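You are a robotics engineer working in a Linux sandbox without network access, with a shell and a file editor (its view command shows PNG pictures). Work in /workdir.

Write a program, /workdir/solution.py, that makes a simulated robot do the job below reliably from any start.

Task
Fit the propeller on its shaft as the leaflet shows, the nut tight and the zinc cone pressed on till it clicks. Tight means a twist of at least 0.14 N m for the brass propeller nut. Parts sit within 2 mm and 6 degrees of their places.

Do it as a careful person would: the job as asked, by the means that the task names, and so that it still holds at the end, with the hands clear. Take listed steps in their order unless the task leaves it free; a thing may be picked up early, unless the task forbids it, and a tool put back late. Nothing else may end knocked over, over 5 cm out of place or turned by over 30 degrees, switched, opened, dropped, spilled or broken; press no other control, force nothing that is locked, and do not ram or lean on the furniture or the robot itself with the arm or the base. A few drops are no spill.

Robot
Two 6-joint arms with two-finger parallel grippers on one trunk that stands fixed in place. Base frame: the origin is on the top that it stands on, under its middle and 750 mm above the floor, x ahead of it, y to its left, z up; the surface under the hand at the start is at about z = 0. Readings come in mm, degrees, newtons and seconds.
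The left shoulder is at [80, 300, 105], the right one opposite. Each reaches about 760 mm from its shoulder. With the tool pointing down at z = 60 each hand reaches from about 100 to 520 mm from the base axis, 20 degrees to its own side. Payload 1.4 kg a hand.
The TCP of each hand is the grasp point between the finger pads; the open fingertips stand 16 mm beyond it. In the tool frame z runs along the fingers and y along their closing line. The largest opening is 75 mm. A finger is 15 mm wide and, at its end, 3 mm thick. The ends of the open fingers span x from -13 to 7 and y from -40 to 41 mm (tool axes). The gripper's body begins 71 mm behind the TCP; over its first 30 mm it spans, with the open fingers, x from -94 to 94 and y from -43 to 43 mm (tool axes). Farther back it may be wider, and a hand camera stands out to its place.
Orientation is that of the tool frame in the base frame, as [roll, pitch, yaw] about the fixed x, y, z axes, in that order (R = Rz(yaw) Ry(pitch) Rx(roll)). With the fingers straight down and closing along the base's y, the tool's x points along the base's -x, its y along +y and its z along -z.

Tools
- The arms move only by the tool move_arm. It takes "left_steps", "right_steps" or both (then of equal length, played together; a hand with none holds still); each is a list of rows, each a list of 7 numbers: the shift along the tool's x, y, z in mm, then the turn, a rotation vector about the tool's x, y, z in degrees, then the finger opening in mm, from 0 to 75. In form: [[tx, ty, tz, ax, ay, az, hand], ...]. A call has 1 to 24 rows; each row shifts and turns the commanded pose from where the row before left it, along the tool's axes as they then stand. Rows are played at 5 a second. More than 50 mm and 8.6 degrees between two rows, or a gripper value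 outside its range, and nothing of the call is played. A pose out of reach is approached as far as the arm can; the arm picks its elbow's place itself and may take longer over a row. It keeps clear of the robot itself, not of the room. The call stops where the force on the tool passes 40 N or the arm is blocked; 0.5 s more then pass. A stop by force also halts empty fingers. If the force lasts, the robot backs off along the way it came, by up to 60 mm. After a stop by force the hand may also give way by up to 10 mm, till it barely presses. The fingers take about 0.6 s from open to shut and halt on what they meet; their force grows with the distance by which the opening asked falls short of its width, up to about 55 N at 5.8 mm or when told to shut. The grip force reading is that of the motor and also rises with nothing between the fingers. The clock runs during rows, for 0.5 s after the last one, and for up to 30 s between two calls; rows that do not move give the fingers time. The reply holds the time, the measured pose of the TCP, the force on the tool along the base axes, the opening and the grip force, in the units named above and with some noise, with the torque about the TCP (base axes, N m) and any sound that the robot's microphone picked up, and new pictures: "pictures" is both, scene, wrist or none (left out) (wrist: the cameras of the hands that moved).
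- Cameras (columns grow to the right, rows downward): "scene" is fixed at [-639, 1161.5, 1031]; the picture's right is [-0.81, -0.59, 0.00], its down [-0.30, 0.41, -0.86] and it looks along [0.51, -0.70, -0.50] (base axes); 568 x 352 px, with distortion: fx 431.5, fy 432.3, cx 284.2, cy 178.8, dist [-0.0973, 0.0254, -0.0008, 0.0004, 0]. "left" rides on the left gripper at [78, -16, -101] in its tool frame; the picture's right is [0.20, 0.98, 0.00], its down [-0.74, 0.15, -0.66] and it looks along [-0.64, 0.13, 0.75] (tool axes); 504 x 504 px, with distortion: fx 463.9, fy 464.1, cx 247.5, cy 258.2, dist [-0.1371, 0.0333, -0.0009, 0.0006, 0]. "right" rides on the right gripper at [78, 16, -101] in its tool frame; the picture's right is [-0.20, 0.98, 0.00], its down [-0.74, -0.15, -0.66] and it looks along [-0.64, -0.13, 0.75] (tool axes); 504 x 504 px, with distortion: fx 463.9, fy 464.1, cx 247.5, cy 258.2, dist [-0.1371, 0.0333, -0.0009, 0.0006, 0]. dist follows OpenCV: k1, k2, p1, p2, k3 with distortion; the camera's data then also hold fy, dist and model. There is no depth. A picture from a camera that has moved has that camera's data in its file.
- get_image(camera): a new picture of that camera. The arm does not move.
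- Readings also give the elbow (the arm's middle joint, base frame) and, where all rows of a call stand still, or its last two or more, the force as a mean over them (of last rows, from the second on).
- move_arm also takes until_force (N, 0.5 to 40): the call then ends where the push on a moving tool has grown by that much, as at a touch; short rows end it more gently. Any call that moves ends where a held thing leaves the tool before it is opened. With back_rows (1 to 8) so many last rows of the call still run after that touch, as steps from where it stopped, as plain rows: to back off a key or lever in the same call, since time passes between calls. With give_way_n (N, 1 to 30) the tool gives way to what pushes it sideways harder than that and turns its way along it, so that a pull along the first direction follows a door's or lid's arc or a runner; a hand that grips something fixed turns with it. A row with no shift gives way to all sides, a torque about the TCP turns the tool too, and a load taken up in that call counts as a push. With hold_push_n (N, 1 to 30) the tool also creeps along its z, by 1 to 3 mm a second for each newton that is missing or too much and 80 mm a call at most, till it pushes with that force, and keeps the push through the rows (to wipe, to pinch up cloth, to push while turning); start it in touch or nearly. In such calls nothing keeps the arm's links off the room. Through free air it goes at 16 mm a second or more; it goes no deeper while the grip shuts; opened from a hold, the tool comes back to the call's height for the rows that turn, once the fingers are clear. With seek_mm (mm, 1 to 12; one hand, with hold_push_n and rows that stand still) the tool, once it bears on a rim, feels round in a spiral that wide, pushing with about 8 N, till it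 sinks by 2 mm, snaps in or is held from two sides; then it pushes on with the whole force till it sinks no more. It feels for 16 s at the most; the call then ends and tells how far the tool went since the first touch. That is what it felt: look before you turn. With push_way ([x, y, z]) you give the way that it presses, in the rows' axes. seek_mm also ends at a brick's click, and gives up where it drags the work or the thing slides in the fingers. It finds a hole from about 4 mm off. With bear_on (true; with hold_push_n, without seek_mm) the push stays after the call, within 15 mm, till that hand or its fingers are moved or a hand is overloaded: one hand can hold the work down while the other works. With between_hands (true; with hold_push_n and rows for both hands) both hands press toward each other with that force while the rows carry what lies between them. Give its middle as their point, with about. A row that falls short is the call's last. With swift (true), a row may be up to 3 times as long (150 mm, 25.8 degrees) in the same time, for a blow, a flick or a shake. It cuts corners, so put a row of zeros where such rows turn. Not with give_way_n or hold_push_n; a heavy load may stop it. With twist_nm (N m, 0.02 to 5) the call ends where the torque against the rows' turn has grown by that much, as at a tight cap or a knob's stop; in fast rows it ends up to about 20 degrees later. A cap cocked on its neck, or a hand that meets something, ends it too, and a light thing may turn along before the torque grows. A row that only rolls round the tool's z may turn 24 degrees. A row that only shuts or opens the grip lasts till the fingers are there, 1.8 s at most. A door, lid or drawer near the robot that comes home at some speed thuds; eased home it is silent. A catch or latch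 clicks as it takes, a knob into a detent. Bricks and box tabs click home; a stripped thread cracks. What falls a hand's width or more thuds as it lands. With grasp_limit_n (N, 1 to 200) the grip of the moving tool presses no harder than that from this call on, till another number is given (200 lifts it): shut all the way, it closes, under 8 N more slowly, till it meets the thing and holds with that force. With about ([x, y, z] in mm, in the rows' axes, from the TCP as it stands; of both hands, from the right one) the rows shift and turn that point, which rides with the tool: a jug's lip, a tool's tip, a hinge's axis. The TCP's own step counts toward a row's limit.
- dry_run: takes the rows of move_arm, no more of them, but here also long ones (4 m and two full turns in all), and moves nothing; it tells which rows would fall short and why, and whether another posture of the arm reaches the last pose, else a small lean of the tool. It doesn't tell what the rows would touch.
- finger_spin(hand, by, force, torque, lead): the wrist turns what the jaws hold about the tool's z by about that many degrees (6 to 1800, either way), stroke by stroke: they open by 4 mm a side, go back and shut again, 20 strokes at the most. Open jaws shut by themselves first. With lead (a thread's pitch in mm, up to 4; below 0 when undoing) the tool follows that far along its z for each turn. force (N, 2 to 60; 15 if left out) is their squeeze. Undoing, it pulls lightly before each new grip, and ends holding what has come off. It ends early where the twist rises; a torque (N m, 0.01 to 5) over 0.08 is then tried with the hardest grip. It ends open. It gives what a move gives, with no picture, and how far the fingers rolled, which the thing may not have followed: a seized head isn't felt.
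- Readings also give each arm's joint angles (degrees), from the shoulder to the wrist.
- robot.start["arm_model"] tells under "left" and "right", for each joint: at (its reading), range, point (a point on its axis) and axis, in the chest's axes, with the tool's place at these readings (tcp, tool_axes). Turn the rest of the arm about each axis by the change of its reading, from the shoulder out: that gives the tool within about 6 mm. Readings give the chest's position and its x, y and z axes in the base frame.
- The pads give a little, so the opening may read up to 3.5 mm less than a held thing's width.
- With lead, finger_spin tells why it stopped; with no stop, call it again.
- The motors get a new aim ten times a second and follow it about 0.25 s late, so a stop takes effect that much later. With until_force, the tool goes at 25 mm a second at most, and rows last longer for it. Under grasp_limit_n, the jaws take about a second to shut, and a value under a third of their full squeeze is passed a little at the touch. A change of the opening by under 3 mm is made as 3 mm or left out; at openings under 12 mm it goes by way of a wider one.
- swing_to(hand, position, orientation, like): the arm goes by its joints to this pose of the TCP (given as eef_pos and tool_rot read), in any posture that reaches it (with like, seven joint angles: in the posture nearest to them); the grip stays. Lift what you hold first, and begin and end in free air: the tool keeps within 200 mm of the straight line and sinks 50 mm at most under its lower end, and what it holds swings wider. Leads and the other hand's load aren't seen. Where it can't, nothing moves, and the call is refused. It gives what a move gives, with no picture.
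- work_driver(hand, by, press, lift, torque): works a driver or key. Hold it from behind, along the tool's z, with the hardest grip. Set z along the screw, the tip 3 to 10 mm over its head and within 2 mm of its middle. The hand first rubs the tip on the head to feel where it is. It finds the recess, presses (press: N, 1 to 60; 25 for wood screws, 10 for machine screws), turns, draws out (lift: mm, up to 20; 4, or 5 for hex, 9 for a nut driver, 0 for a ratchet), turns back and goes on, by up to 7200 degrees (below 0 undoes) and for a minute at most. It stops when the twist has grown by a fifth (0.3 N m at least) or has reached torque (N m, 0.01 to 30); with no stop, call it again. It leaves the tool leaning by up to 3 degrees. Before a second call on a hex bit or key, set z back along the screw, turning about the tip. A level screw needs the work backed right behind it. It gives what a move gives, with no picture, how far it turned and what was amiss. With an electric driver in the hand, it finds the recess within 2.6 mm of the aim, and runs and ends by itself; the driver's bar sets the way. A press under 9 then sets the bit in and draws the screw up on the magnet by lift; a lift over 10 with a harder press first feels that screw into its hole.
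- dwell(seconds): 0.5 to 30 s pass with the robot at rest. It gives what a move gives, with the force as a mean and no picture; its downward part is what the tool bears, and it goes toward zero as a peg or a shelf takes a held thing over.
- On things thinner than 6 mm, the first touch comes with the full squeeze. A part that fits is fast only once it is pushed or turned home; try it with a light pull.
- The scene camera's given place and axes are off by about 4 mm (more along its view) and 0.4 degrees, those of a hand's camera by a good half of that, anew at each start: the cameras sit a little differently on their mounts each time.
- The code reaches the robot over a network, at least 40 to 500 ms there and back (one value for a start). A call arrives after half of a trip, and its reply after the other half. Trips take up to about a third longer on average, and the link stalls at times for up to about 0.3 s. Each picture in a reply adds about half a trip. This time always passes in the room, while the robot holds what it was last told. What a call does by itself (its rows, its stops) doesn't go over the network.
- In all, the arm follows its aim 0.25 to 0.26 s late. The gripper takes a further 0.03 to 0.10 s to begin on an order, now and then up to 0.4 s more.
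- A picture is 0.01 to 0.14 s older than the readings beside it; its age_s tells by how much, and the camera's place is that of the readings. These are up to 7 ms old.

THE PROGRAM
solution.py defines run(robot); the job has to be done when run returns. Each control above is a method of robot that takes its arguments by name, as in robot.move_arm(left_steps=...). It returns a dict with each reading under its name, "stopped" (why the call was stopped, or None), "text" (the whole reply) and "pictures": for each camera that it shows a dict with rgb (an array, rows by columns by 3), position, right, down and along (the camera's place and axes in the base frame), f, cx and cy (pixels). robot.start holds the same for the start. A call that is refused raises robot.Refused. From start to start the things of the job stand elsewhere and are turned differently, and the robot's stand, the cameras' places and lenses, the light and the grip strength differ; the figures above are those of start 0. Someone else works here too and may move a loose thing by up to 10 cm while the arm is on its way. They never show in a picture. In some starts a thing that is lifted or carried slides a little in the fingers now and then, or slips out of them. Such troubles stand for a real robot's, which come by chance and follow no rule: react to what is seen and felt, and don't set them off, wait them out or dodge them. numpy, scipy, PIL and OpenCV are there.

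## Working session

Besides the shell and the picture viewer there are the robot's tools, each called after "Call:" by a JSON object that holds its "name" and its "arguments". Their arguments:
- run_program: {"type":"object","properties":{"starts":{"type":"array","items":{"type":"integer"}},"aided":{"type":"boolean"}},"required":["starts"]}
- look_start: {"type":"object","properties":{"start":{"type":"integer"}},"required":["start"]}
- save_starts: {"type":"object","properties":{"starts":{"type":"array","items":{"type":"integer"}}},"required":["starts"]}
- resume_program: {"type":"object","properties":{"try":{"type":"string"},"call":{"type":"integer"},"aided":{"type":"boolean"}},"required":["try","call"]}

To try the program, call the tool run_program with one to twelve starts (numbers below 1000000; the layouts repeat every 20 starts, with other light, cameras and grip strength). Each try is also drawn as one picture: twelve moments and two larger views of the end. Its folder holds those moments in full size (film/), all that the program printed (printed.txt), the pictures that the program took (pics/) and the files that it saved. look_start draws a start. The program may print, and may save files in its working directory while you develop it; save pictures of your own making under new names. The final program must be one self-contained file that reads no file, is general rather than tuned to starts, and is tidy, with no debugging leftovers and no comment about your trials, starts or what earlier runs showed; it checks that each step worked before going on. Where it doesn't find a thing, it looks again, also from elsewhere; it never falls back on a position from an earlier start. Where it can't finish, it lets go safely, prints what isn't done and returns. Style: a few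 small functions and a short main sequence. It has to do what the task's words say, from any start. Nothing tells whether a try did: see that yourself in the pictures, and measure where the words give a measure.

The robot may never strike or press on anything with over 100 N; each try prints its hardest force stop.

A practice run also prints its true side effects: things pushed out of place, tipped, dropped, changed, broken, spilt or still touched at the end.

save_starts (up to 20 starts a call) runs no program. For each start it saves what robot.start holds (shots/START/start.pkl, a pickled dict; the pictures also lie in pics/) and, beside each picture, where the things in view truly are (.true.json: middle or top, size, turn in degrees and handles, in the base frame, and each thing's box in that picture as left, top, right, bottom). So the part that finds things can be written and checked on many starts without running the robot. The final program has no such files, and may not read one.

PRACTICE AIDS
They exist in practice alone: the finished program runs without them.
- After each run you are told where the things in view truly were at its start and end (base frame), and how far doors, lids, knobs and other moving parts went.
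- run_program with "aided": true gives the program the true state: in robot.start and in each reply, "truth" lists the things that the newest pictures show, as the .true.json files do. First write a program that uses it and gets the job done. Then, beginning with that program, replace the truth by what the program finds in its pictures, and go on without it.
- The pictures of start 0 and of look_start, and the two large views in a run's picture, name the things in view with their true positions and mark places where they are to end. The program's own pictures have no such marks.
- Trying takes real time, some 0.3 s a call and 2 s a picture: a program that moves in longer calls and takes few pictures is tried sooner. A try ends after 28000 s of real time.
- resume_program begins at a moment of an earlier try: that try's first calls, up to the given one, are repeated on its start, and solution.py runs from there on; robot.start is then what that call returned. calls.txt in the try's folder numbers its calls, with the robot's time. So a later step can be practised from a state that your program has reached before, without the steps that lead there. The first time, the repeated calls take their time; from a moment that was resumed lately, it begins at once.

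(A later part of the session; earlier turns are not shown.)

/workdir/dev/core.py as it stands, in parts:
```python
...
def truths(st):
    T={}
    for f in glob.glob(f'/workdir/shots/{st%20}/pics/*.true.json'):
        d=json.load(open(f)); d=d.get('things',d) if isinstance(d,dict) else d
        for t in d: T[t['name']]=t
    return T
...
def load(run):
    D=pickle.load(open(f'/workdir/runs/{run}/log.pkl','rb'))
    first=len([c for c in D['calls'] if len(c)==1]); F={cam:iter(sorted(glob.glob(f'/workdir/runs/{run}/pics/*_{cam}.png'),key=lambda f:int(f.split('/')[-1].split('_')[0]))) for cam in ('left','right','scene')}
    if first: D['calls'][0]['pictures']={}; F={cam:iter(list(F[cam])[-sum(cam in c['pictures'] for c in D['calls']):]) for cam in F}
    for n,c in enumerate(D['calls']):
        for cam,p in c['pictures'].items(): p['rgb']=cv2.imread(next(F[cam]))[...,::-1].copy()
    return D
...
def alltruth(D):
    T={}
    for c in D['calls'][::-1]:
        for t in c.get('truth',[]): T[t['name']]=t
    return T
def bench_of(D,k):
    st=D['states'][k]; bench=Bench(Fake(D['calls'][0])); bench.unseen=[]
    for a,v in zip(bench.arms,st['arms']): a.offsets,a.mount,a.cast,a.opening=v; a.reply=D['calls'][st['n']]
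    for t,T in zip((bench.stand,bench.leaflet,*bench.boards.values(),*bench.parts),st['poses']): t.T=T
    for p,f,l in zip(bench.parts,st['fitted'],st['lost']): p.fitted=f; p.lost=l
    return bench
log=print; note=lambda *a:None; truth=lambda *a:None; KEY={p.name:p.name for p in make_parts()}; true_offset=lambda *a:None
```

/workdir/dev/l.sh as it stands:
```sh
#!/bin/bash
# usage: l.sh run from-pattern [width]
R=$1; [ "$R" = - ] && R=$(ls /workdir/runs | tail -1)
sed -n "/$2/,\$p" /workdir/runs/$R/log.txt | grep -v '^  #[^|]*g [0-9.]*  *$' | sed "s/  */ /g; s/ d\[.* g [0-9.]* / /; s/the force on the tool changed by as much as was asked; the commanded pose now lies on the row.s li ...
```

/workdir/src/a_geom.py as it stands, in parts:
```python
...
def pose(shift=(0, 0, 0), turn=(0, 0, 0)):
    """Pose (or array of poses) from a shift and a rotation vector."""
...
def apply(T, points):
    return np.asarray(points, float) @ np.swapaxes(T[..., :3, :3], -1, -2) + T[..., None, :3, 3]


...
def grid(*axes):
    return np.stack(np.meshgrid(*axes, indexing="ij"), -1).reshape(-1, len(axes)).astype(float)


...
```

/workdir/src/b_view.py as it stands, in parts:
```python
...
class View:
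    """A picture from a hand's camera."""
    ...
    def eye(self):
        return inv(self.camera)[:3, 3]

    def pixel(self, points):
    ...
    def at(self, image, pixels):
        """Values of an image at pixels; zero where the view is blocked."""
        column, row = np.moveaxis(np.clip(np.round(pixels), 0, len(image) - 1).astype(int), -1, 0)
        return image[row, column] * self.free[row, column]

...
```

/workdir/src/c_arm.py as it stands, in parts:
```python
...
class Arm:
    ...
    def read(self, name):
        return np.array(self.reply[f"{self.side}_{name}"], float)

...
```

```bash
cd /workdir && dev/l.sh 023_start6 '== sleeve' 220 | head -80; ls runs/023_start6 runs/023_start6/pics | head -40
```

```text
== sleeve
 track sleeve [409.8 22.8 13.9] tilt 78 score 0.35
 examine sleeve [404.5 26.3 21.1] tilt 79 score 0.62 [(0.62, 79), (0.61, 79), (0.58, 79)] true [([394.0, 24.0, 16.0], 79)]
 plan sleeve seat_for 0 cost inf 
 plan sleeve seat_for 0 cost inf 
 plan sleeve rest_for 83 cost 10.3 ('pitch 70', array([0., 0., 0.]), array([-39.2, 19.7, 105.8, 34.4, 5.9, 94.2]))
 track sleeve [406.6 22.7 18.9] tilt 79 score 0.65
 track sleeve [407. 23.4 19.9] tilt 78 score 0.65
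 at grasp, miss [-0.3 1.2 -2.1]
 in hand sleeve [-1.1 1.7 0.6 0.2 -1.4 1.3] score 0.62
 put down sleeve [285.8 362.1 27.9] tilt 79
 #122 t259.7 l n9 STOP 6: FORCE
 track sleeve [295.5 362.1 31.8] tilt 80 score 0.27
 found sleeve [296.8 361.7 25.7] tilt 85 score 0.61
 examine sleeve [298.1 364.8 27.8] tilt 86 score 0.64 [(0.64, 86), (0.64, 86), (0.64, 86)] true [([296.0, 367.0, 27.0], 86)]
 plan sleeve seat_for 2 cost 6.6 ('pitch 45', array([0., 0., 4.]), array([ 49.3, 25.5, 114.1, 66.4, 32. , -33.1]))
 track sleeve [297.4 358.8 30.6] tilt 86 score 0.52
 track sleeve [297.4 358.7 30. ] tilt 86 score 0.50
 #134 t286.7 l n3 STOP 3: FORCE
 at grasp, miss [-0.6 -0.4 -3.1]
!! TROUBLE the sleeve was not gripped
 found sleeve [311.1 335.8 22.1] tilt 79 score 0.70
 track sleeve [311.9 337.7 24.5] tilt 79 score 0.73
 examine sleeve [311.2 339.6 24.2] tilt 79 score 0.65 [(0.64, 79), (0.64, 79), (0.64, 79)] true [([309.0, 342.0, 25.0], 79)]
 plan sleeve seat_for 0 cost inf 
 plan sleeve seat_for 0 cost inf 
 plan sleeve rest_for 255 cost 5.3 ('pitch 65', array([0., 0., 0.]), array([ 28.3, 18.2, 110.2, 60. , 19.8, -14.7]))
 track sleeve [309.9 336.6 26.4] tilt 80 score 0.53
 track sleeve [310.1 335.7 26.8] tilt 80 score 0.55
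 at grasp, miss [-1.8 0.4 0.2]
 in hand sleeve [ 0.3 -1.4 0. -0.6 -1.1 0.8] score 0.61
 put down sleeve [285.8 362.1 37.1] tilt 10
 track sleeve [305.4 347. 33.9] tilt 1 score 0.12
 found sleeve [327.1 349. 25.4] tilt 80 score 0.58
 track sleeve [324.5 343.9 24.4] tilt 80 score 0.71
 examine sleeve [324.7 345.2 23.6] tilt 80 score 0.71 [(0.71, 80), (0.71, 80), (0.71, 80)] true [([323.0, 347.0, 25.0], 79)]
 plan sleeve seat_for 0 cost inf 
 plan sleeve seat_for 0 cost inf 
 plan sleeve rest_for 227 cost 8.8 ('pitch 70', array([0., 0., 2.]), array([ -9.3, 26.1, 100. , 65.8, -31.8, -4.5]))
 track sleeve [324.8 346.9 29.3] tilt 81 score 0.49
 track sleeve [325.3 347.2 29.7] tilt 81 score 0.49
 at grasp, miss [ 0.1 -1.6 0.5]
 in hand sleeve [ 1.1 1.4 -0.4 -3.7 1.1 -2.9] score 0.51
 put down sleeve [285.8 362.1 37.1] tilt 10
 #188 t395.6 l n9 STOP 9: FORCE
 track sleeve [299.4 350.4 54.8] tilt 5 score 0.08
 found sleeve [311.2 334.4 21.7] tilt 80 score 0.71
 track sleeve [312.5 336.4 24.1] tilt 81 score 0.64
 examine sleeve [311.8 339.1 24. ] tilt 80 score 0.60 [(0.6, 80), (0.26, 59)] true [([310.0, 341.0, 25.0], 79)]
 plan sleeve seat_for 0 cost inf 
 plan sleeve seat_for 0 cost inf 
 plan sleeve rest_for 301 cost 5.0 ('pitch 60', array([0., 0., 0.]), array([-17.2, 19.4, 111.1, 60.8, -29.8, 23.4]))
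 track sleeve [314.6 340.3 29.9] tilt 82 score 0.42
 track sleeve [314.8 340.9 30. ] tilt 81 score 0.56
 at grasp, miss [-1. 1.3 0.2]
 in hand sleeve [-1.3 -0.4 -1.1 0. 0.3 0.4] score 0.43
 put down sleeve [285.8 362.1 37. ] tilt 10
 track sleeve [278. 344.1 30.2] tilt 2 score 0.11
 found sleeve [289.6 356.7 25.8] tilt 83 score 0.73
 examine sleeve [291.3 358.6 27.3] tilt 83 score 0.69 [(0.69, 83), (0.69, 83), (0.69, 83)] true [([289.0, 361.0, 27.0], 84)]
 plan sleeve seat_for 0 cost inf 
 plan sleeve seat_for 0 cost inf 
 plan sleeve rest_for 236 cost 4.1 ('pitch 40', array([0., 0., 0.]), array([ 12.1, -45.3, 159.5, 24.7, -6.2, -9.7]))
 track sleeve [289.9 357.4 22. ] tilt 84 score 0.52
 track sleeve [290. 357.6 22.1] tilt 84 score 0.54
 at grasp, miss [ -6.4 -6.7 -59. ]
!! TROUBLE the sleeve was not gripped
 found sleeve [290.4 356.4 24.7] tilt 83 score 0.69
 track sleeve [290.5 356.3 25.9] tilt 83 score 0.75
 examine sleeve [291.4 358.9 27.5] tilt 83 score 0.68 [(0.68, 83), (0.68, 83), (0.68, 83)] true [([289.0, 361.0, 27.0], 84)]
 plan sleeve seat_for 0 cost inf 
 plan sleeve seat_for 0 cost inf 
 plan sleeve rest_for 235 cost 4.1 ('pitch 40', array([0., 0., 0.]), array([ 12.2, -45.4, 159.6, 24.6, -6.2, -9.6]))
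 track sleeve [290.4 358. 21.6] tilt 84 score 0.58
 track sleeve [290.2 358. 21.7] tilt 84 score 0.59
 at grasp, miss [ -3.3 -3. -56.6]
!! TROUBLE the sleeve was not gripped
 found sleeve [290.1 356.1 24.8] tilt 83 score 0.69
 track sleeve [290.2 356.8 26.3] tilt 83 score 0.73
 examine sleeve [291.5 358.7 27.4] tilt 83 score 0.68 [(0.68, 83), (0.68, 83), (0.68, 83)] true [([289.0, 361.0, 27.0], 84)]
runs/023_start6:
calls.txt
film
film.png
log.pkl
log.txt
pics
printed.txt
solution.py

runs/023_start6/pics:
000_left.json
000_left.png
000_right.json
000_right.png
000_scene.json
000_scene.png
006_left.json
006_left.png
009_left.json
009_left.png
011_left.json
011_left.png
014_left.json
014_left.png
016_left.json
016_left.png
019_left.json
019_left.png
022_left.json
022_left.png
024_left.json
024_left.png
028_right.json
028_right.png
031_right.json
031_right.png
033_right.json
033_right.png
036_right.json
```

```bash
cd /workdir && grep -n "at grasp, miss \[ *-6.4" runs/023_start6/log.txt; awk 'NR>=1' runs/023_start6/log.txt | grep -B22 -A3 "at grasp, miss \[ *-6.4" | sed 's/  */ /g' | cut -c1-420
```

```text
322:   at grasp, miss [ -6.4  -6.7 -59. ]
 #209 t437.6 l n4 d[41.8 -3.3 40.3 0. -0.1 -0.1] w0 {} -> [280.5, 365.9, 71.1] F [1.1, 0.6, 0.9] M [-0.01, 0.03, -0.01] w 38.2 g 59.0 
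 #210 t440.3 l n9 d[ 9. -0.6 8. -0. 0. 0. ] w0 {'until_force': 4} -> [287.9, 367.1, 65.5] F [1.6, 0.0, 0.9] M [-0.01, -0.04, -0.02] w 38.2 g 58.8 
 #211 t441.6 l n1 d[0. 0. 0. 0. 0. 0.] w56 {} -> [284.5, 366.5, 61.6] F [0.7, 0.0, 0.5] M [-0.02, -0.05, -0.02] w 56.2 g 0.1 
 #212 t443.0 l n2 d[-14.7 0.9 -12.6 0. 0. 0. ] w75 {} -> [283.1, 366.1, 79.6] F [-1.1, -0.1, -1.7] M [0.01, -0.03, -0.03] w 75.0 g 0.1 
 #213 t446.0 l n10 d[ 35.3 -19.5 -35.3 1.2 51.7 -3.3] w75 {} -> [231.8, 345.1, 134.9] F [-1.6, -0.2, -1.3] M [-0.01, -0.06, 0.03] w 75.0 g 0.1 
 #214 t447.1 l n1 d[0. 0. 0. 0. 0. 0.] w75 {'pictures': 'wrist'} -> [231.5, 345.5, 134.9] F [-0.4, 0.2, -0.1] M [0.03, -0.02, 0.0] w 75.0 g 0.1 
 track sleeve [278. 344.1 30.2] tilt 2 score 0.11
 found sleeve [289.6 356.7 25.8] tilt 83 score 0.73
 #215 t451.0 l n9 d[-21. 39.8 41. -0.5 -0.1 61.8] w75 {} -> [258.2, 378.4, 95.4] F [-0.9, -1.0, 0.8] M [-0.01, 0.0, 0.0] w 75.0 g 0.0 
 #216 t452.1 l n1 d[0. 0. 0. 0. 0. 0.] w75 {'pictures': 'wrist'} -> [258.5, 378.4, 95.3] F [-0.3, 0.3, -0.2] M [-0.01, 0.01, 0.01] w 75.0 g 0.1 
 examine sleeve [291.3 358.6 27.3] tilt 83 score 0.69 [(0.69, 83), (0.69, 83), (0.69, 83)] true [([289.0, 361.0, 27.0], 84)]
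 plan sleeve seat_for 0 cost inf 
 plan sleeve seat_for 0 cost inf 
 plan sleeve rest_for 236 cost 4.1 ('pitch 40', array([0., 0., 0.]), array([ 12.1, -45.3, 159.5, 24.7, -6.2, -9.7]))
 #217 t460.5 l n17 d[ 99.3 0.4 -46.4 -39.6 -32.2 -68. ] w75 {} -> [265.5, 357.9, 89.9] F [-1.3, 1.0, -0.1] M [-0.02, 0.0, -0.02] w 75.0 g 0.1 
 #218 t462.1 l n2 d[18.9 -1.1 8.9 -0.9 1.7 -1.6] w56 {} -> [264.3, 357.5, 88.5] F [-0.5, 0.3, -1.0] M [0.05, -0.05, 0.02] w 56.0 g 0.1 
 #219 t463.2 l n1 d[0. 0. 0. 0. 0. 0.] w56 {'pictures': 'wrist'} -> [264.3, 357.5, 88.5] F [-0.1, 0.8, -0.6] M [0.0, -0.01, -0.01] w 56.0 g 0.0 
 track sleeve [289.9 357.4 22. ] tilt 84 score 0.52
 #220 t464.6 l n3 d[37.1 -2.3 28.1 -3.5 -0.2 -0.5] w56 {} -> [264.4, 357.5, 88.6] F [-0.9, -0.3, -0.6] M [0.05, -0.03, -0.01] w 56.0 g 0.0 
 #221 t465.7 l n1 d[0. 0. 0. 0. 0. 0.] w56 {'pictures': 'wrist'} -> [264.4, 357.6, 88.7] F [0.1, -0.7, -0.8] M [0.01, -0.01, -0.01] w 56.0 g 0.0 
 track sleeve [290. 357.6 22.1] tilt 84 score 0.54
 #222 t467.0 l n15 d[45.3 -2.5 37. -3.6 -0.1 -0.4] w56 {'until_force': 10} -> [264.4, 357.6, 88.7] F [0.0, -0.1, -0.2] M [0.0, -0.03, -0.03] w 56.0 g 0.1 
 at grasp, miss [ -6.4 -6.7 -59. ]
 #223 t468.5 l n1 d[0. 0. 0. 0. 0. 0.] w0 {} -> [264.5, 357.6, 89.1] F [0.4, 0.0, 1.1] M [-0.03, -0.01, -0.01] w 0.0 g 41.3 
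 #224 t470.0 l n1 d[0. 0. 0. 0. 0. 0.] w56 {} -> [263.9, 357.1, 88.2] F [0.2, -0.1, 0.4] M [0.0, -0.01, 0.02] w 56.0 g 0.0 
!! TROUBLE the sleeve was not gripped
```

```bash
cd /workdir && grep -n -B14 -A8 "put down sleeve \[285.8 362.1  37.1\]" runs/023_start6/log.txt | sed 's/  */ /g' | cut -c1-220 | head -80; cat dev/see.py
```

```text
207- plan sleeve rest_for 255 cost 5.3 ('pitch 65', array([0., 0., 0.]), array([ 28.3, 18.2, 110.2, 60. , 19.8, -14.7]))
208- #146 t312.3 l n15 d[-62.6 -22.4 43.4 15.8 -0.6 -97.8] w75 {} -> [316.9, 362.0, 78.3] F [-1.6, -2.2, -0.1] M [0.02, 0.04, -0.03] w 74.8 g 0.1 
209- #147 t313.8 l n1 d[-3.3 3.1 9.8 0.3 -0.1 -0.9] w56 {} -> [318.0, 363.5, 68.0] F [-0.9, 0.6, -0.3] M [0.06, 0.01, -0.04] w 55.8 g 0.1 
210- #148 t314.9 l n1 d[0. 0. 0. 0. 0. 0.] w56 {'pictures': 'wrist'} -> [317.9, 363.4, 67.9] F [-0.1, -0.4, 0.6] M [-0.03, 0.02, -0.03] w 55.8 g 0.1 
211- track sleeve [309.9 336.6 26.4] tilt 80 score 0.53
212- #149 t316.5 l n2 d[-1.4 4.8 21.1 -1.1 1.1 -0.9] w56 {} -> [315.8, 359.2, 48.3] F [0.3, -0.1, 1.6] M [0.0, -0.01, -0.03] w 55.8 g 0.1 
213- #150 t317.5 l n1 d[0. 0. 0. 0. 0. 0.] w56 {'pictures': 'wrist'} -> [315.7, 359.1, 48.3] F [-0.2, -0.2, 1.4] M [0.01, 0.02, -0.01] w 55.8 g 0.0 
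214- track sleeve [310.1 335.7 26.8] tilt 80 score 0.55
215- #151 t319.4 l n4 d[-3.8 2.8 12.6 -0.5 -0. 0.6] w56 {'until_force': 10} -> [318.5, 358.4, 34.6] F [-0.5, 0.4, 0.9] M [-0.02, 0.01, 0.0] w 55.8 g 0.1 
216- at grasp, miss [-1.8 0.4 0.2]
217- #152 t321.2 l n1 d[0. 0. 0. 0. 0. 0.] w0 {} -> [318.2, 357.1, 34.1] F [-1.9, 0.7, 0.0] M [-0.08, 0.0, 0.02] w 38.2 g 58.6 
218- #153 t323.2 l n5 d[ 15.2 -16.1 -55.9 -0. -0. 0. ] w0 {} -> [318.7, 358.7, 92.1] F [0.7, -0.6, -0.7] M [-0.01, -0.03, 0.03] w 38.2 g 59.5 
219- #154 t324.3 l n1 d[0. 0. 0. 0. 0. 0.] w0 {'pictures': 'wrist'} -> [318.7, 358.8, 92.4] F [1.2, 0.9, -0.2] M [-0.01, 0.0, 0.03] w 38.2 g 59.1 
220- in hand sleeve [ 0.3 -1.4 0. -0.6 -1.1 0.8] score 0.61
221: put down sleeve [285.8 362.1 37.1] tilt 10
222- #155 t328.4 l n13 d[ 68.4 17.4 -41.5 -6. -50.8 48.7] w0 {} -> [277.2, 363.8, 129.6] F [-0.7, 0.1, 0.9] M [0.01, 0.01, 0.02] w 38.2 g 58.5 
223- #156 t330.1 l n4 d[43.2 -0.2 38.6 -0. -0.5 -0.2] w0 {} -> [280.6, 368.5, 72.9] F [0.5, -0.5, 0.6] M [-0.03, 0.07, 0.01] w 38.2 g 58.8 
224- #157 t332.8 l n9 d[ 9.4 -0.3 7.4 -0. 0. -0. ] w0 {'until_force': 4} -> [287.2, 369.6, 66.3] F [-0.3, 0.7, 2.4] M [0.02, 0.04, 0.0] w 38.2 g 58.9 
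225- #158 t334.0 l n1 d[0. 0. 0. 0. 0. 0.] w56 {} -> [283.6, 368.7, 61.9] F [-0.3, -0.9, -1.5] M [0.01, -0.01, 0.01] w 56.2 g 0.1 
226- #159 t335.3 l n2 d[-15.2 0.4 -11.5 0. -0. -0. ] w75 {} -> [282.7, 368.9, 80.1] F [-0.2, -1.5, -1.1] M [0.03, -0.03, -0.01] w 75.0 g 0.0 
227- #160 t337.8 l n8 d[ 28.3 -7.2 -77.4 -1.3 54. 4.5] w75 {} -> [232.1, 343.8, 135.6] F [-1.4, -0.2, -0.8] M [-0.02, -0.05, -0.01] w 75.0 g 0.2 
228- #161 t339.0 l n1 d[0. 0. 0. 0. 0. 0.] w75 {'pictures': 'wrist'} -> [232.1, 343.6, 135.5] F [-0.9, 1.3, -0.3] M [-0.02, 0.02, 0.03] w 75.0 g 0.1 
229- track sleeve [305.4 347. 33.9] tilt 1 score 0.12
--
250- plan sleeve rest_for 227 cost 8.8 ('pitch 70', array([0., 0., 2.]), array([ -9.3, 26.1, 100. , 65.8, -31.8, -4.5]))
251- #177 t374.8 l n9 d[-99.4 -11.6 -0.4 -26.2 23.3 -45.9] w75 {} -> [352.5, 336.8, 89.2] F [-3.0, 1.2, -1.1] M [-0.03, 0.0, -0.01] w 75.0 g 0.0 
252- #178 t376.4 l n1 d[-0.9 -5. 10.3 -0.6 0.4 -0.3] w56 {} -> [351.5, 338.3, 78.2] F [-0.2, -0.3, 1.4] M [-0.06, 0.02, 0.0] w 56.0 g 0.1 
253- #179 t377.5 l n1 d[0. 0. 0. 0. 0. 0.] w56 {'pictures': 'wrist'} -> [351.5, 338.3, 78.1] F [-1.0, -0.4, 1.5] M [-0.01, 0.05, 0.01] w 56.0 g 0.0 
254- track sleeve [324.8 346.9 29.3] tilt 81 score 0.49
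255- #180 t378.8 l n1 d[-3.2 -8.1 15.7 0.5 0.8 0.5] w56 {} -> [351.7, 339.5, 61.6] F [0.1, -1.0, 1.1] M [0.01, 0.03, 0.0] w 56.0 g 0.2 
256- #181 t379.9 l n1 d[0. 0. 0. 0. 0. 0.] w56 {'pictures': 'wrist'} -> [351.6, 339.5, 61.6] F [-0.2, 0.4, 0.4] M [-0.01, 0.0, 0.03] w 56.0 g 0.0 
257- track sleeve [325.3 347.2 29.7] tilt 81 score 0.49
258- #182 t382.0 l n4 d[-3.2 -6.2 11.1 0.4 0.3 0.2] w56 {'until_force': 10} -> [352.5, 341.7, 48.1] F [-3.0, 0.5, -1.9] M [0.01, -0.03, -0.01] w 56.0 g 0.1 
259- at grasp, miss [ 0.1 -1.6 0.5]
260- #183 t383.9 l n1 d[0. 0. 0. 0. 0. 0.] w0 {} -> [353.3, 341.4, 47.9] F [0.5, 0.4, 1.0] M [-0.01, 0.02, -0.01] w 38.8 g 58.4 
261- #184 t385.5 l n4 d[ 10.3 30. -47.4 0. -0. -0. ] w0 {} -> [354.1, 342.0, 102.1] F [-0.4, 0.3, -1.2] M [0.01, -0.02, 0.03] w 38.8 g 59.1 
262- #185 t386.6 l n1 d[0. 0. 0. 0. 0. 0.] w0 {'pictures': 'wrist'} -> [354.1, 342.0, 102.1] F [-0.8, 0.0, -1.3] M [0.0, -0.03, -0.01] w 38.8 g 59.0 
263- in hand sleeve [ 1.1 1.4 -0.4 -3.7 1.1 -2.9] score 0.51
264: put down sleeve [285.8 362.1 37.1] tilt 10
265- #186 t390.9 l n13 d[ 80.3 38.1 -49.9 41.2 -62.3 -1.3] w0 {} -> [281.7, 363.6, 127.8] F [0.4, 0.8, 0.6] M [0.01, 0.02, 0.03] w 38.8 g 59.4 
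266- #187 t392.6 l n4 d[49.3 -2.3 32.4 0.2 -0.7 0.5] w0 {} -> [280.9, 362.1, 69.4] F [1.3, 0.8, 0.9] M [0.02, 0.02, 0.03] w 38.8 g 58.9 
267- #188 t395.6 l n9 d[10.1 -0.4 6.5 -0. -0. 0. ] w0 {'until_force': 4} -> [286.8, 363.5, 64.3] F [-0.7, -1.4, 1.1] M [-0.02, 0.02, -0.01] w 38.8 g 59.2 stopped in row 9 (left hand): the force on the tool changed by as 
268- #189 t396.8 l n1 d[0. 0. 0. 0. 0. 0.] w56 {} -> [286.8, 363.5, 63.8] F [-0.2, -0.5, -0.3] M [0.02, 0.03, -0.02] w 55.8 g 0.1 
269- #190 t398.4 l n1 d[-11.6 0.7 -6.9 -0. 0. -0. ] w75 {} -> [286.7, 363.7, 77.5] F [-0.3, -1.8, -1.0] M [0.03, 0.03, 0.01] w 74.8 g 0.0 
270- #191 t401.5 l n11 d[ 29.5 -24.7 -74.8 -19.4 57.5 -31. ] w75 {} -> [230.4, 343.6, 135.2] F [-1.1, 0.7, -1.0] M [-0.01, -0.02, -0.01] w 74.8 g 0.1 
271- #192 t402.6 l n1 d[0. 0. 0. 0. 0. 0.] w75 {'pictures': 'wrist'} -> [230.6, 343.5, 135.2] F [-0.7, 0.6, -0.9] M [-0.04, 0.0, -0.03] w 74.8 g 0.0 
272- track sleeve [299.4 350.4 54.8] tilt 5 score 0.08
# usage: see.py run calls(comma) [size] [crop x0,y0,x1,y1 in the turned picture] [raw]
exec(open('/workdir/dev/core.py').read())
run=sys.argv[1]; D=load(run); ims=[]
notes={}
for n,side,px in D.get('notes',[]): notes.setdefault((n,side),[]).extend(px)
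size=int(sys.argv[3]) if len(sys.argv)>3 else 380
crop=list(map(int,sys.argv[4].split(','))) if len(sys.argv)>4 else [0,60,504,504]
s=size/(crop[2]-crop[0])
for n in map(int,sys.argv[2].split(',')):
    while n<len(D['calls']) and not D['calls'][n]['pictures']: n+=1
    if n>=len(D['calls']): continue
    for cam,p in D['calls'][n]['pictures'].items():
        if cam=='scene': continue
        im=p['rgb'][::-1,::-1][crop[1]:crop[3],crop[0]:crop[2]]
        im=np.ascontiguousarray(cv2.resize(im,None,fx=s,fy=s,interpolation=cv2.INTER_CUBIC if s>1 else cv2.INTER_AREA))
        if 'raw' not in sys.argv:
          for k,px in enumerate(notes.get((n,cam),[])):
            for u in (503-px)-crop[:2]: cv2.circle(im,tuple(np.int32(((u+.5)*s-.5)*16)),8,[(255,0,0),(0,255,0),(255,0,255)][k%3],-1,cv2.LINE_AA,4)
        cv2.putText(im,f'{n}{cam[0]}',(3,13),0,.45,(255,255,0),1); ims.append(im)
cols=min(len(ims),1540//size); ims+=[0*ims[0]]*(-len(ims)%cols)
cv2.imwrite('/workdir/pics/m.png',np.vstack([np.hstack(ims[k:k+cols]) for k in range(0,len(ims),cols)])[...,::-1])
```

```bash
cd /workdir && cat dev/core.py && python3 - <<'E'
exec(open('/workdir/dev/core.py').read())
D=load('023_start6')
for n in range(214,226):
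    c=D['calls'][n]; print(n,c['left_joint angles'],c['left_eef_pos'],c['left_tool_rot'],c['left_elbow'], c['stopped'])
print(D['calls'][220]['text'][:1200])
import pickle
S=pickle.load(open('shots/6/start.pkl','rb')) if __import__('os').path.exists('shots/6/start.pkl') else None
print(D['calls'][0].get('arm_model',{}).get('left'))
E
```

```text
import glob,pickle,json,sys,time
for f in sorted(glob.glob('/workdir/src/[a-y]_*.py')): exec(compile(open(f).read(),f,'exec'))
np.set_printoptions(suppress=True,linewidth=200,precision=2)
class Fake:
    def __init__(s,st): s.start=pickle.load(open(f'/workdir/shots/{st%20}/start.pkl','rb')) if isinstance(st,int) else st
def truths(st):
    T={}
    for f in glob.glob(f'/workdir/shots/{st%20}/pics/*.true.json'):
        d=json.load(open(f)); d=d.get('things',d) if isinstance(d,dict) else d
        for t in d: T[t['name']]=t
    return T
def draw(view,model,T,im=None,col=(255,0,0),s=1):
    im=cv2.resize(view.rgb,None,fx=s,fy=s,interpolation=cv2.INTER_CUBIC) if im is None else im
    P,D=view.outline(model,T)
    for u in view.pixel(apply(T,P)): cv2.circle(im,tuple(np.int32(((u+.5)*s-.5)*16)),10,col,-1,cv2.LINE_AA,4)
    return im
def sheet(ims,cols,size=None,out='/workdir/pics/m.png'):
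    ims=[cv2.resize(i,(size,size),interpolation=cv2.INTER_AREA) if size else i for i in ims]
    ims=[np.ascontiguousarray(i[::-1,::-1]) for i in ims]
    for k,i in enumerate(ims): cv2.putText(i,str(k),(3,13),0,.45,(255,255,0),1)
    ims+=[0*ims[0]]*(-len(ims)%cols)
    cv2.imwrite(out,np.vstack([np.hstack(ims[k:k+cols]) for k in range(0,len(ims),cols)])[...,::-1])
def load(run):
    D=pickle.load(open(f'/workdir/runs/{run}/log.pkl','rb'))
    first=len([c for c in D['calls'] if len(c)==1]); F={cam:iter(sorted(glob.glob(f'/workdir/runs/{run}/pics/*_{cam}.png'),key=lambda f:int(f.split('/')[-1].split('_')[0]))) for cam in ('left','right','scene')}
    if first: D['calls'][0]['pictures']={}; F={cam:iter(list(F[cam])[-sum(cam in c['pictures'] for c in D['calls']):]) for cam in F}
    for n,c in enumerate(D['calls']):
        for cam,p in c['pictures'].items(): p['rgb']=cv2.imread(next(F[cam]))[...,::-1].copy()
    return D
def views_of(D,offsets=None):
    arms={s:Arm(Fake(D['calls'][0]),s) for s in ('left','right')}; out=[]
    if offsets:
        for s in arms: arms[s].offsets=offsets[s]
    for n,c in enumerate(D['calls']):
        for cam,p in c['pictures'].items():
            if cam!='scene':
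                arms[cam].reply=c; v=View(p,arms[cam]); v.n=n; v.reply=c; out.append(v)
    return arms,out
def alltruth(D):
    T={}
    for c in D['calls'][::-1]:
        for t in c.get('truth',[]): T[t['name']]=t
    return T
def bench_of(D,k):
    st=D['states'][k]; bench=Bench(Fake(D['calls'][0])); bench.unseen=[]
    for a,v in zip(bench.arms,st['arms']): a.offsets,a.mount,a.cast,a.opening=v; a.reply=D['calls'][st['n']]
    for t,T in zip((bench.stand,bench.leaflet,*bench.boards.values(),*bench.parts),st['poses']): t.T=T
    for p,f,l in zip(bench.parts,st['fitted'],st['lost']): p.fitted=f; p.lost=l
    return bench
log=print; note=lambda *a:None; truth=lambda *a:None; KEY={p.name:p.name for p in make_parts()}; true_offset=lambda *a:None
214 [-11.8, -9.4, 0.0, 111.4, 79.9, 93.6, 1.7] [231.5, 345.5, 134.9] [176.3, -1.8, -166.5] [36.9, 294.9, 365.0] None
215 [-8.5, -6.4, 0.0, 118.3, 70.1, 94.1, -56.4] [258.2, 378.4, 95.4] [179.4, -4.5, 132.0] [51.0, 299.0, 367.1] None
216 [-8.4, -6.3, 0.0, 118.3, 70.1, 94.1, -56.6] [258.5, 378.4, 95.3] [179.4, -4.6, 131.8] [51.0, 299.0, 367.1] None
217 [-13.6, -46.3, 0.0, 148.2, 35.0, 94.5, 6.8] [265.5, 357.9, 89.9] [-178.2, 43.2, -157.1] [-105.9, 260.0, 287.9] None
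218 [-13.6, -46.2, 0.0, 148.3, 35.2, 94.7, 6.9] [264.3, 357.5, 88.5] [-178.3, 42.7, -157.1] [-105.9, 260.0, 287.9] None
219 [-13.6, -46.2, 0.0, 148.3, 35.3, 94.7, 6.9] [264.3, 357.5, 88.5] [-178.3, 42.7, -157.1] [-105.9, 260.0, 287.9] None
220 [-13.6, -46.2, 0.0, 148.3, 35.3, 94.7, 6.9] [264.4, 357.5, 88.6] [-178.3, 42.8, -157.1] [-105.9, 260.0, 287.9] None
221 [-13.6, -46.2, 0.0, 148.3, 35.3, 94.7, 6.9] [264.4, 357.6, 88.7] [-178.3, 42.8, -157.1] [-105.9, 260.0, 287.9] None
222 [-13.6, -46.1, 0.0, 148.3, 35.3, 94.7, 6.9] [264.4, 357.6, 88.7] [-178.3, 42.8, -157.1] [-105.9, 260.0, 287.9] None
223 [-13.5, -46.4, 0.0, 148.4, 35.2, 94.6, 6.8] [264.5, 357.6, 89.1] [-178.3, 43.0, -157.2] [-107.1, 259.8, 287.1] None
224 [-13.3, -46.4, 0.0, 148.5, 35.2, 95.0, 7.2] [263.9, 357.1, 88.2] [-178.3, 42.9, -156.9] [-107.1, 260.8, 287.0] None
225 [-13.3, -46.4, 0.0, 148.5, 35.2, 95.0, 7.2] [263.8, 357.1, 88.2] [-178.3, 42.9, -156.9] [-107.1, 260.8, 287.0] None
t: 464.6
left_eef_pos: [264.4, 357.5, 88.6]
left_tool_rot: [-178.3, 42.8, -157.1]
left_contact_force: [-0.9, -0.3, -0.6]
left_ft_torque: [0.05, -0.03, -0.01]
left_gripper_width: 56.0
left_grip_force: 0.0
left_joint angles: [-13.6, -46.2, 0.0, 148.3, 35.3, 94.7, 6.9]
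left_elbow: [-105.9, 260.0, 287.9]
left hand out of reach, approached as far as the arm can: row 1 (row 1: the arm would meet the robot's body; short by 16.0 mm and 1.0 degrees)
right_eef_pos: [233.9, -354.3, 173.8]
right_tool_rot: [179.1, 5.4, 158.8]
right_contact_force: [0.9, -0.1, 0.5]
right_ft_torque: [0.0, 0.0, 0.01]
right_gripper_width: 74.5
right_grip_force: 0.1
right_joint angles: [-18.5, -13.8, 0.0, 104.8, 83.6, 89.4, 2.7]
right_elbow: [19.1, -286.0, 361.0]
left joints allow a turn about the tool's z of: [0.0, -120.0]
chest position: [-0.1, 0.1, 105.1]
chest axes: [[1.0, 0.0, 0.0], [0.0, 1.0, 0.0], [0.0, 0.0, 1.0]]
{'at': [0.32, 24.84, 0.0, 72.55, 82.8, 89.71, 0.4], 'range': [[-148.0, 173.0], [-88.0, 118.0], [0.0, 0.0], [2.0, 175.0], [-88.0, 88.0], [2.0, 178.0], [-118.0, 118.0]], 'point': [[60.0, 300.0, -40.9], [80.0, 299.9, 0.0], [80.0, 299.9, 0.0], [190.9, 299.3, 239.6], [441.6, 297.9, 267.6], [480.8, 297.7, 193.4], [441.2, 297.7, 158.3]], 'axis': [[0.0, 0.0, -1.0], [0.0055, 1.0, 0.0], [0.0, 0.0, 0.0], [0.0055, 1.0, 0.0], [0.0055, 1.0, 0.0], [1.0, -0.0055, -0.0034], [0.0035, 0.0051, 1.0]], 'slides': [False, False, False, False, False, False, False], 'tcp': [396.8, 297.0, 27.4], 'tool_axes': [[-1.0, -0.0015, 0.0035], [-0.0015, 1.0, -0.0051], [-0.0035, -0.0051, -1.0]]}
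```

```bash
cd /workdir && python3 dev/see.py 023_start6 124,126,161,163,191,214 500 && grep -l "out of reach" runs/*/log.txt; python3 - <<'E'
exec(open('/workdir/dev/core.py').read())
import os
for run in sorted(os.listdir('runs')):
    try: D=pickle.load(open(f'runs/{run}/log.pkl','rb'))
    except Exception as e: continue
    k=0
    for n,c in enumerate(D['calls']):
        for l in c.get('text','').split('\n'):
            if 'out of reach' in l:
                k+=1
                if k<4: print(run,n,l[:200],c[l.split()[0]+'_joint angles'])
E
```

```text
Traceback (most recent call last):
  File "<stdin>", line 7, in <module>
TypeError: list indices must be integers or slices, not str
```

View /workdir/pics/m.png

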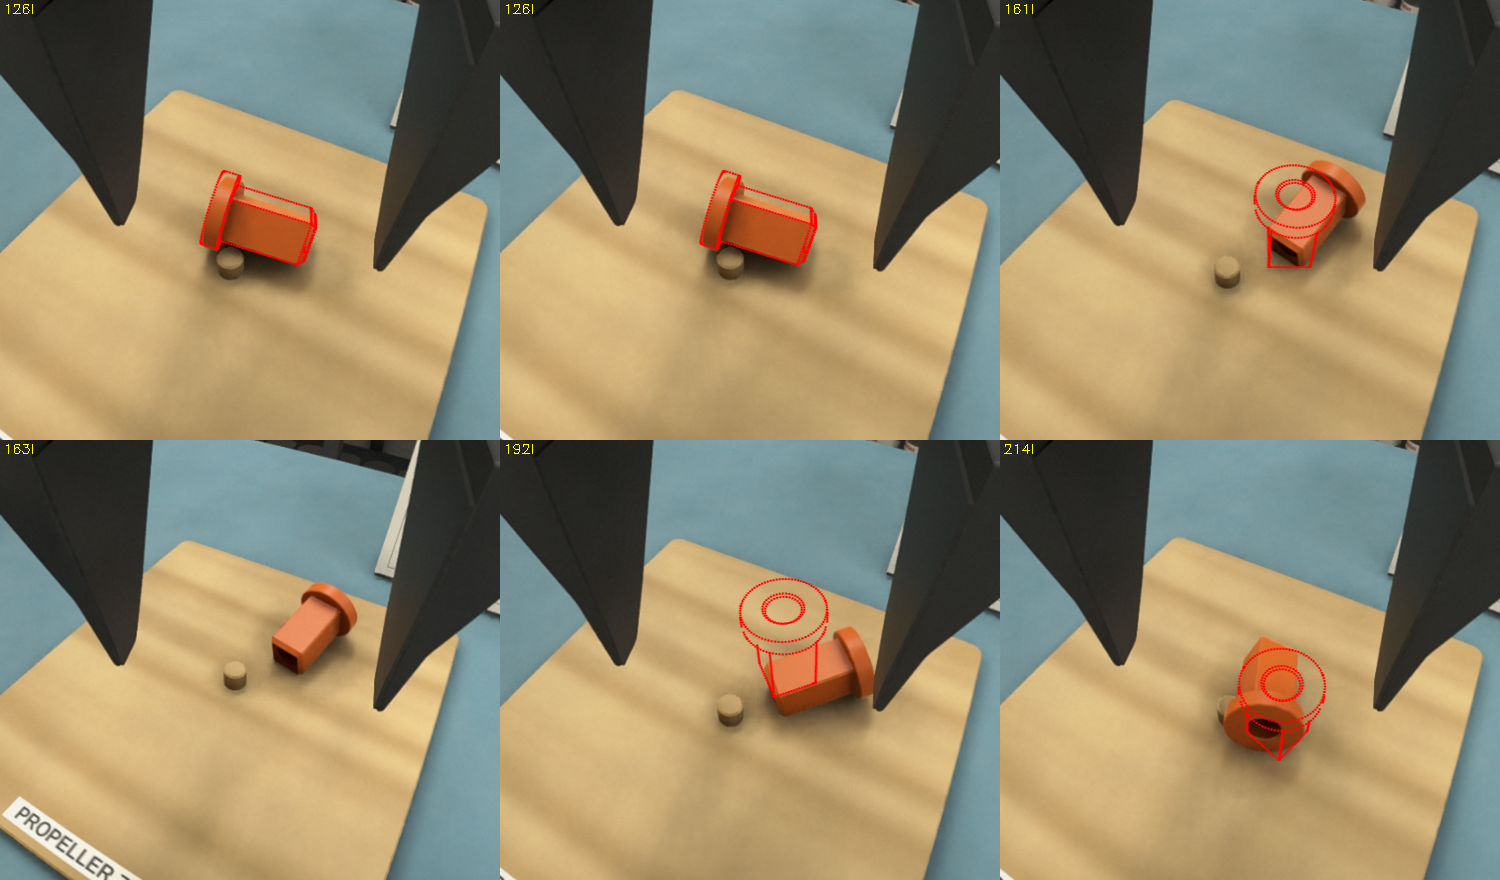

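```bash
cd /workdir && cat > dev/boards.py <<'E'
exec(open('/workdir/dev/core.py').read())
ims=[]
for run in sys.argv[1:]:
    D=load(run); st=D['states'][-1]; bench=bench_of(D,-1)
    T=alltruth(D)
    for arm in bench.arms:
        B=bench.boards[arm].T
        pts=apply(B,grid(np.arange(135,-135,-.8),np.arange(125,-125,-.8),[9])); sh=(len(np.arange(135,-135,-.8)),-1)
        acc=np.zeros((len(pts),3),np.uint8); bestd=np.full(len(pts),1e9)
        for n,c in enumerate(D['calls']):
            p=c['pictures'].get(arm.side)
            if p is None or n<5: continue
            arm.reply=c; v=View(p,arm)
            if c[arm.side+'_gripper_width']<70: continue
            px=v.pixel(pts); ok=v.at(v.free,px)>0
            if v.eye()[2]<150: continue
            col=v.rgb[np.clip(px[:,1].round().astype(int),0,503),np.clip(px[:,0].round().astype(int),0,503)]
            acc[ok]=col[ok]
        im=np.ascontiguousarray(acc.reshape(*sh,3)); cv2.putText(im,run+arm.side[0],(3,13),0,.45,(255,0,0),1); ims.append(im)
ims=ims[1::2]+ims[0::2]
k=len(ims)//2
cv2.imwrite('pics/m.png',np.vstack([np.hstack(ims[:k]),np.hstack(ims[k:])])[...,::-1])
E
python3 dev/boards.py 023_start3 023_start15 023_start19 022_start5 022_start12; python3 - <<'E'
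exec(open('/workdir/dev/core.py').read())
for s in range(20):
    T=truths(s)
    if s==0: print({k:{a:b for a,b in v.items() if a in('size','centre','yaw')} for k,v in T.items()})
    bs=[t for k,t in T.items() if 'board' in k or 'tray' in k]
    out=[]
    for key in ('white prop','thrust','sleeve','spacer','lock w','propeller nut','cone'):
        t=[t for k,t in T.items() if key in k]
        if not t: out.append(key+' ?'); continue
        t=t[0]; b=min(bs,key=lambda b:norm(np.array(b['centre'][:2])-t['centre'][:2]))
        p=apply(inv(pose(b['centre'],[0,0,(b['yaw']+90)%180-90])),[t['centre']])[0]
        out.append(f"{key[:3]} {p[0]:4.0f} {p[1]:4.0f}")
    print(s,' | '.join(out))
E
```

```text
{'propeller shaft stand': {'centre': [287.0, 51.0, 80.0], 'size': [160.0, 140.0, 160.0], 'yaw': -179.0}, 'brass thrust washer': {'centre': [286.0, -121.0, 14.0], 'size': [38.0, 38.0, 9.0], 'yaw': 174.0}, 'white propeller': {'centre': [269.0, 270.0, 37.0], 'size': [170.0, 175.0, 56.0], 'yaw': -90.0}, 'orange drive sleeve': {'centre': [300.0, -331.0, 36.0], 'size': [40.0, 40.0, 53.0], 'yaw': 62.0}, 'steel spacer': {'centre': [378.0, -282.0, 13.0], 'size': [30.0, 30.0, 8.0], 'yaw': -134.0}, 'brass propeller nut': {'centre': [161.0, -173.0, 15.0], 'size': [29.0, 25.0, 12.0], 'yaw': -61.0}, 'zinc nose cone': {'centre': [369.0, -353.0, 21.0], 'size': [32.0, 32.0, 32.0], 'yaw': 72.0}, 'propeller board': {'centre': [266.0, 279.0, 11.0], 'size': [240.0, 260.0, 21.0], 'yaw': -90.0}, 'hardware board': {'centre': [265.0, -221.0, 11.0], 'size': [240.0, 260.0, 22.0], 'yaw': -90.0}, 'propeller leaflet': {'centre': [536.0, 49.0, 133.0], 'size': [420.0, 193.0, 265.0], 'yaw': -88.0}, 'spark plug block': {'centre': [174.0, -645.0, 15.0], 'size': [108.0, 36.0, 30.0], 'yaw': -180.0}}
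0 whi    9    3 | thr -100   21 | sle  110   35 | spa   61  113 | lock w ? | pro  -48 -104 | con  132  104
1 whi   30   60 | thr   14   84 | sle  -76  128 | spa   93   41 | loc  -70  -30 | pro  -94 -136 | con   99  -16
2 whi    9    4 | thr  -99   22 | sle -103 -112 | spa   -1   -8 | loc  -70  -30 | pro   81   21 | con    6   57
3 whi    9    4 | thr  -89  -96 | sle    6  181 | spa  -73   49 | loc  -70  -30 | pro  130   87 | con    2   24
4 whi    9    4 | thr   17  139 | sle -110 -117 | spa -121  131 | loc  -70  -30 | pro  110  109 | con  -62   95
5 whi    9    3 | thr  -80   96 | sle  -22   25 | spa  -76 -100 | loc  -70  -30 | pro  101   32 | con   96   91
6 whi    9    4 | thrust ? | sle -149  129 | spa  -60   22 | loc  -70  -30 | pro  -31 -120 | con  118   64
7 whi    9    4 | thr   24  137 | sle  -32 -101 | spa  113  115 | loc  -70  -30 | pro  117  -14 | con -105 -110
8 whi    9    4 | thr  -99   43 | sle  155  167 | spa   -7   16 | loc  -70  -30 | pro  -67 -107 | con  -89  141
9 whi   -9   -4 | thr  -77  -95 | sle    3 -128 | spa  -10  -61 | loc   69   30 | pro  125 -117 | con -157  -41
10 whi    9    4 | thr  -87   21 | sle  -46  152 | spa  113   84 | loc  -70  -30 | pro   40  114 | con  -54 -101
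11 whi    8    4 | thr -123   95 | sle   52   26 | spa  -55  110 | loc  -71  -29 | pro   99  103 | con   39   96
12 whi   52   75 | thr  -92  112 | sle  -29  100 | spa  124   19 | loc  -70  -30 | pro  -38  -96 | con  113  125
13 whi    9    4 | thr  -44  118 | sle -155  119 | spa  119  109 | loc  -70  -30 | pro  -50 -139 | con  131  -16
14 whi    9    4 | thr  -87   34 | sle  121  188 | spa -120  127 | loc  -70  -30 | pro   15  136 | con  116  -14
15 whi    9    4 | thr -111  121 | sle  -40 -109 | spa   14  108 | loc  -70  -30 | pro  102   32 | con   35   31
16 whi    7   65 | thr   53  122 | sle  160   33 | spa  110  122 | loc  -70  -30 | pro -100  137 | con   73   13
17 whi    9    4 | thr   33  133 | sle   90    4 | spa -156  121 | loc  -70  -30 | pro   12    1 | con  -59 -114
18 whi  -18   59 | thr   16  136 | sle   18   11 | spa  -57   17 | loc  -70  -30 | pro  114  -20 | con  -23  -78
19 whi  -59   56 | thr  -88   27 | sle -111 -119 | spa -100  118 | loc  -70  -30 | pro   53   33 | con  -21  109
```

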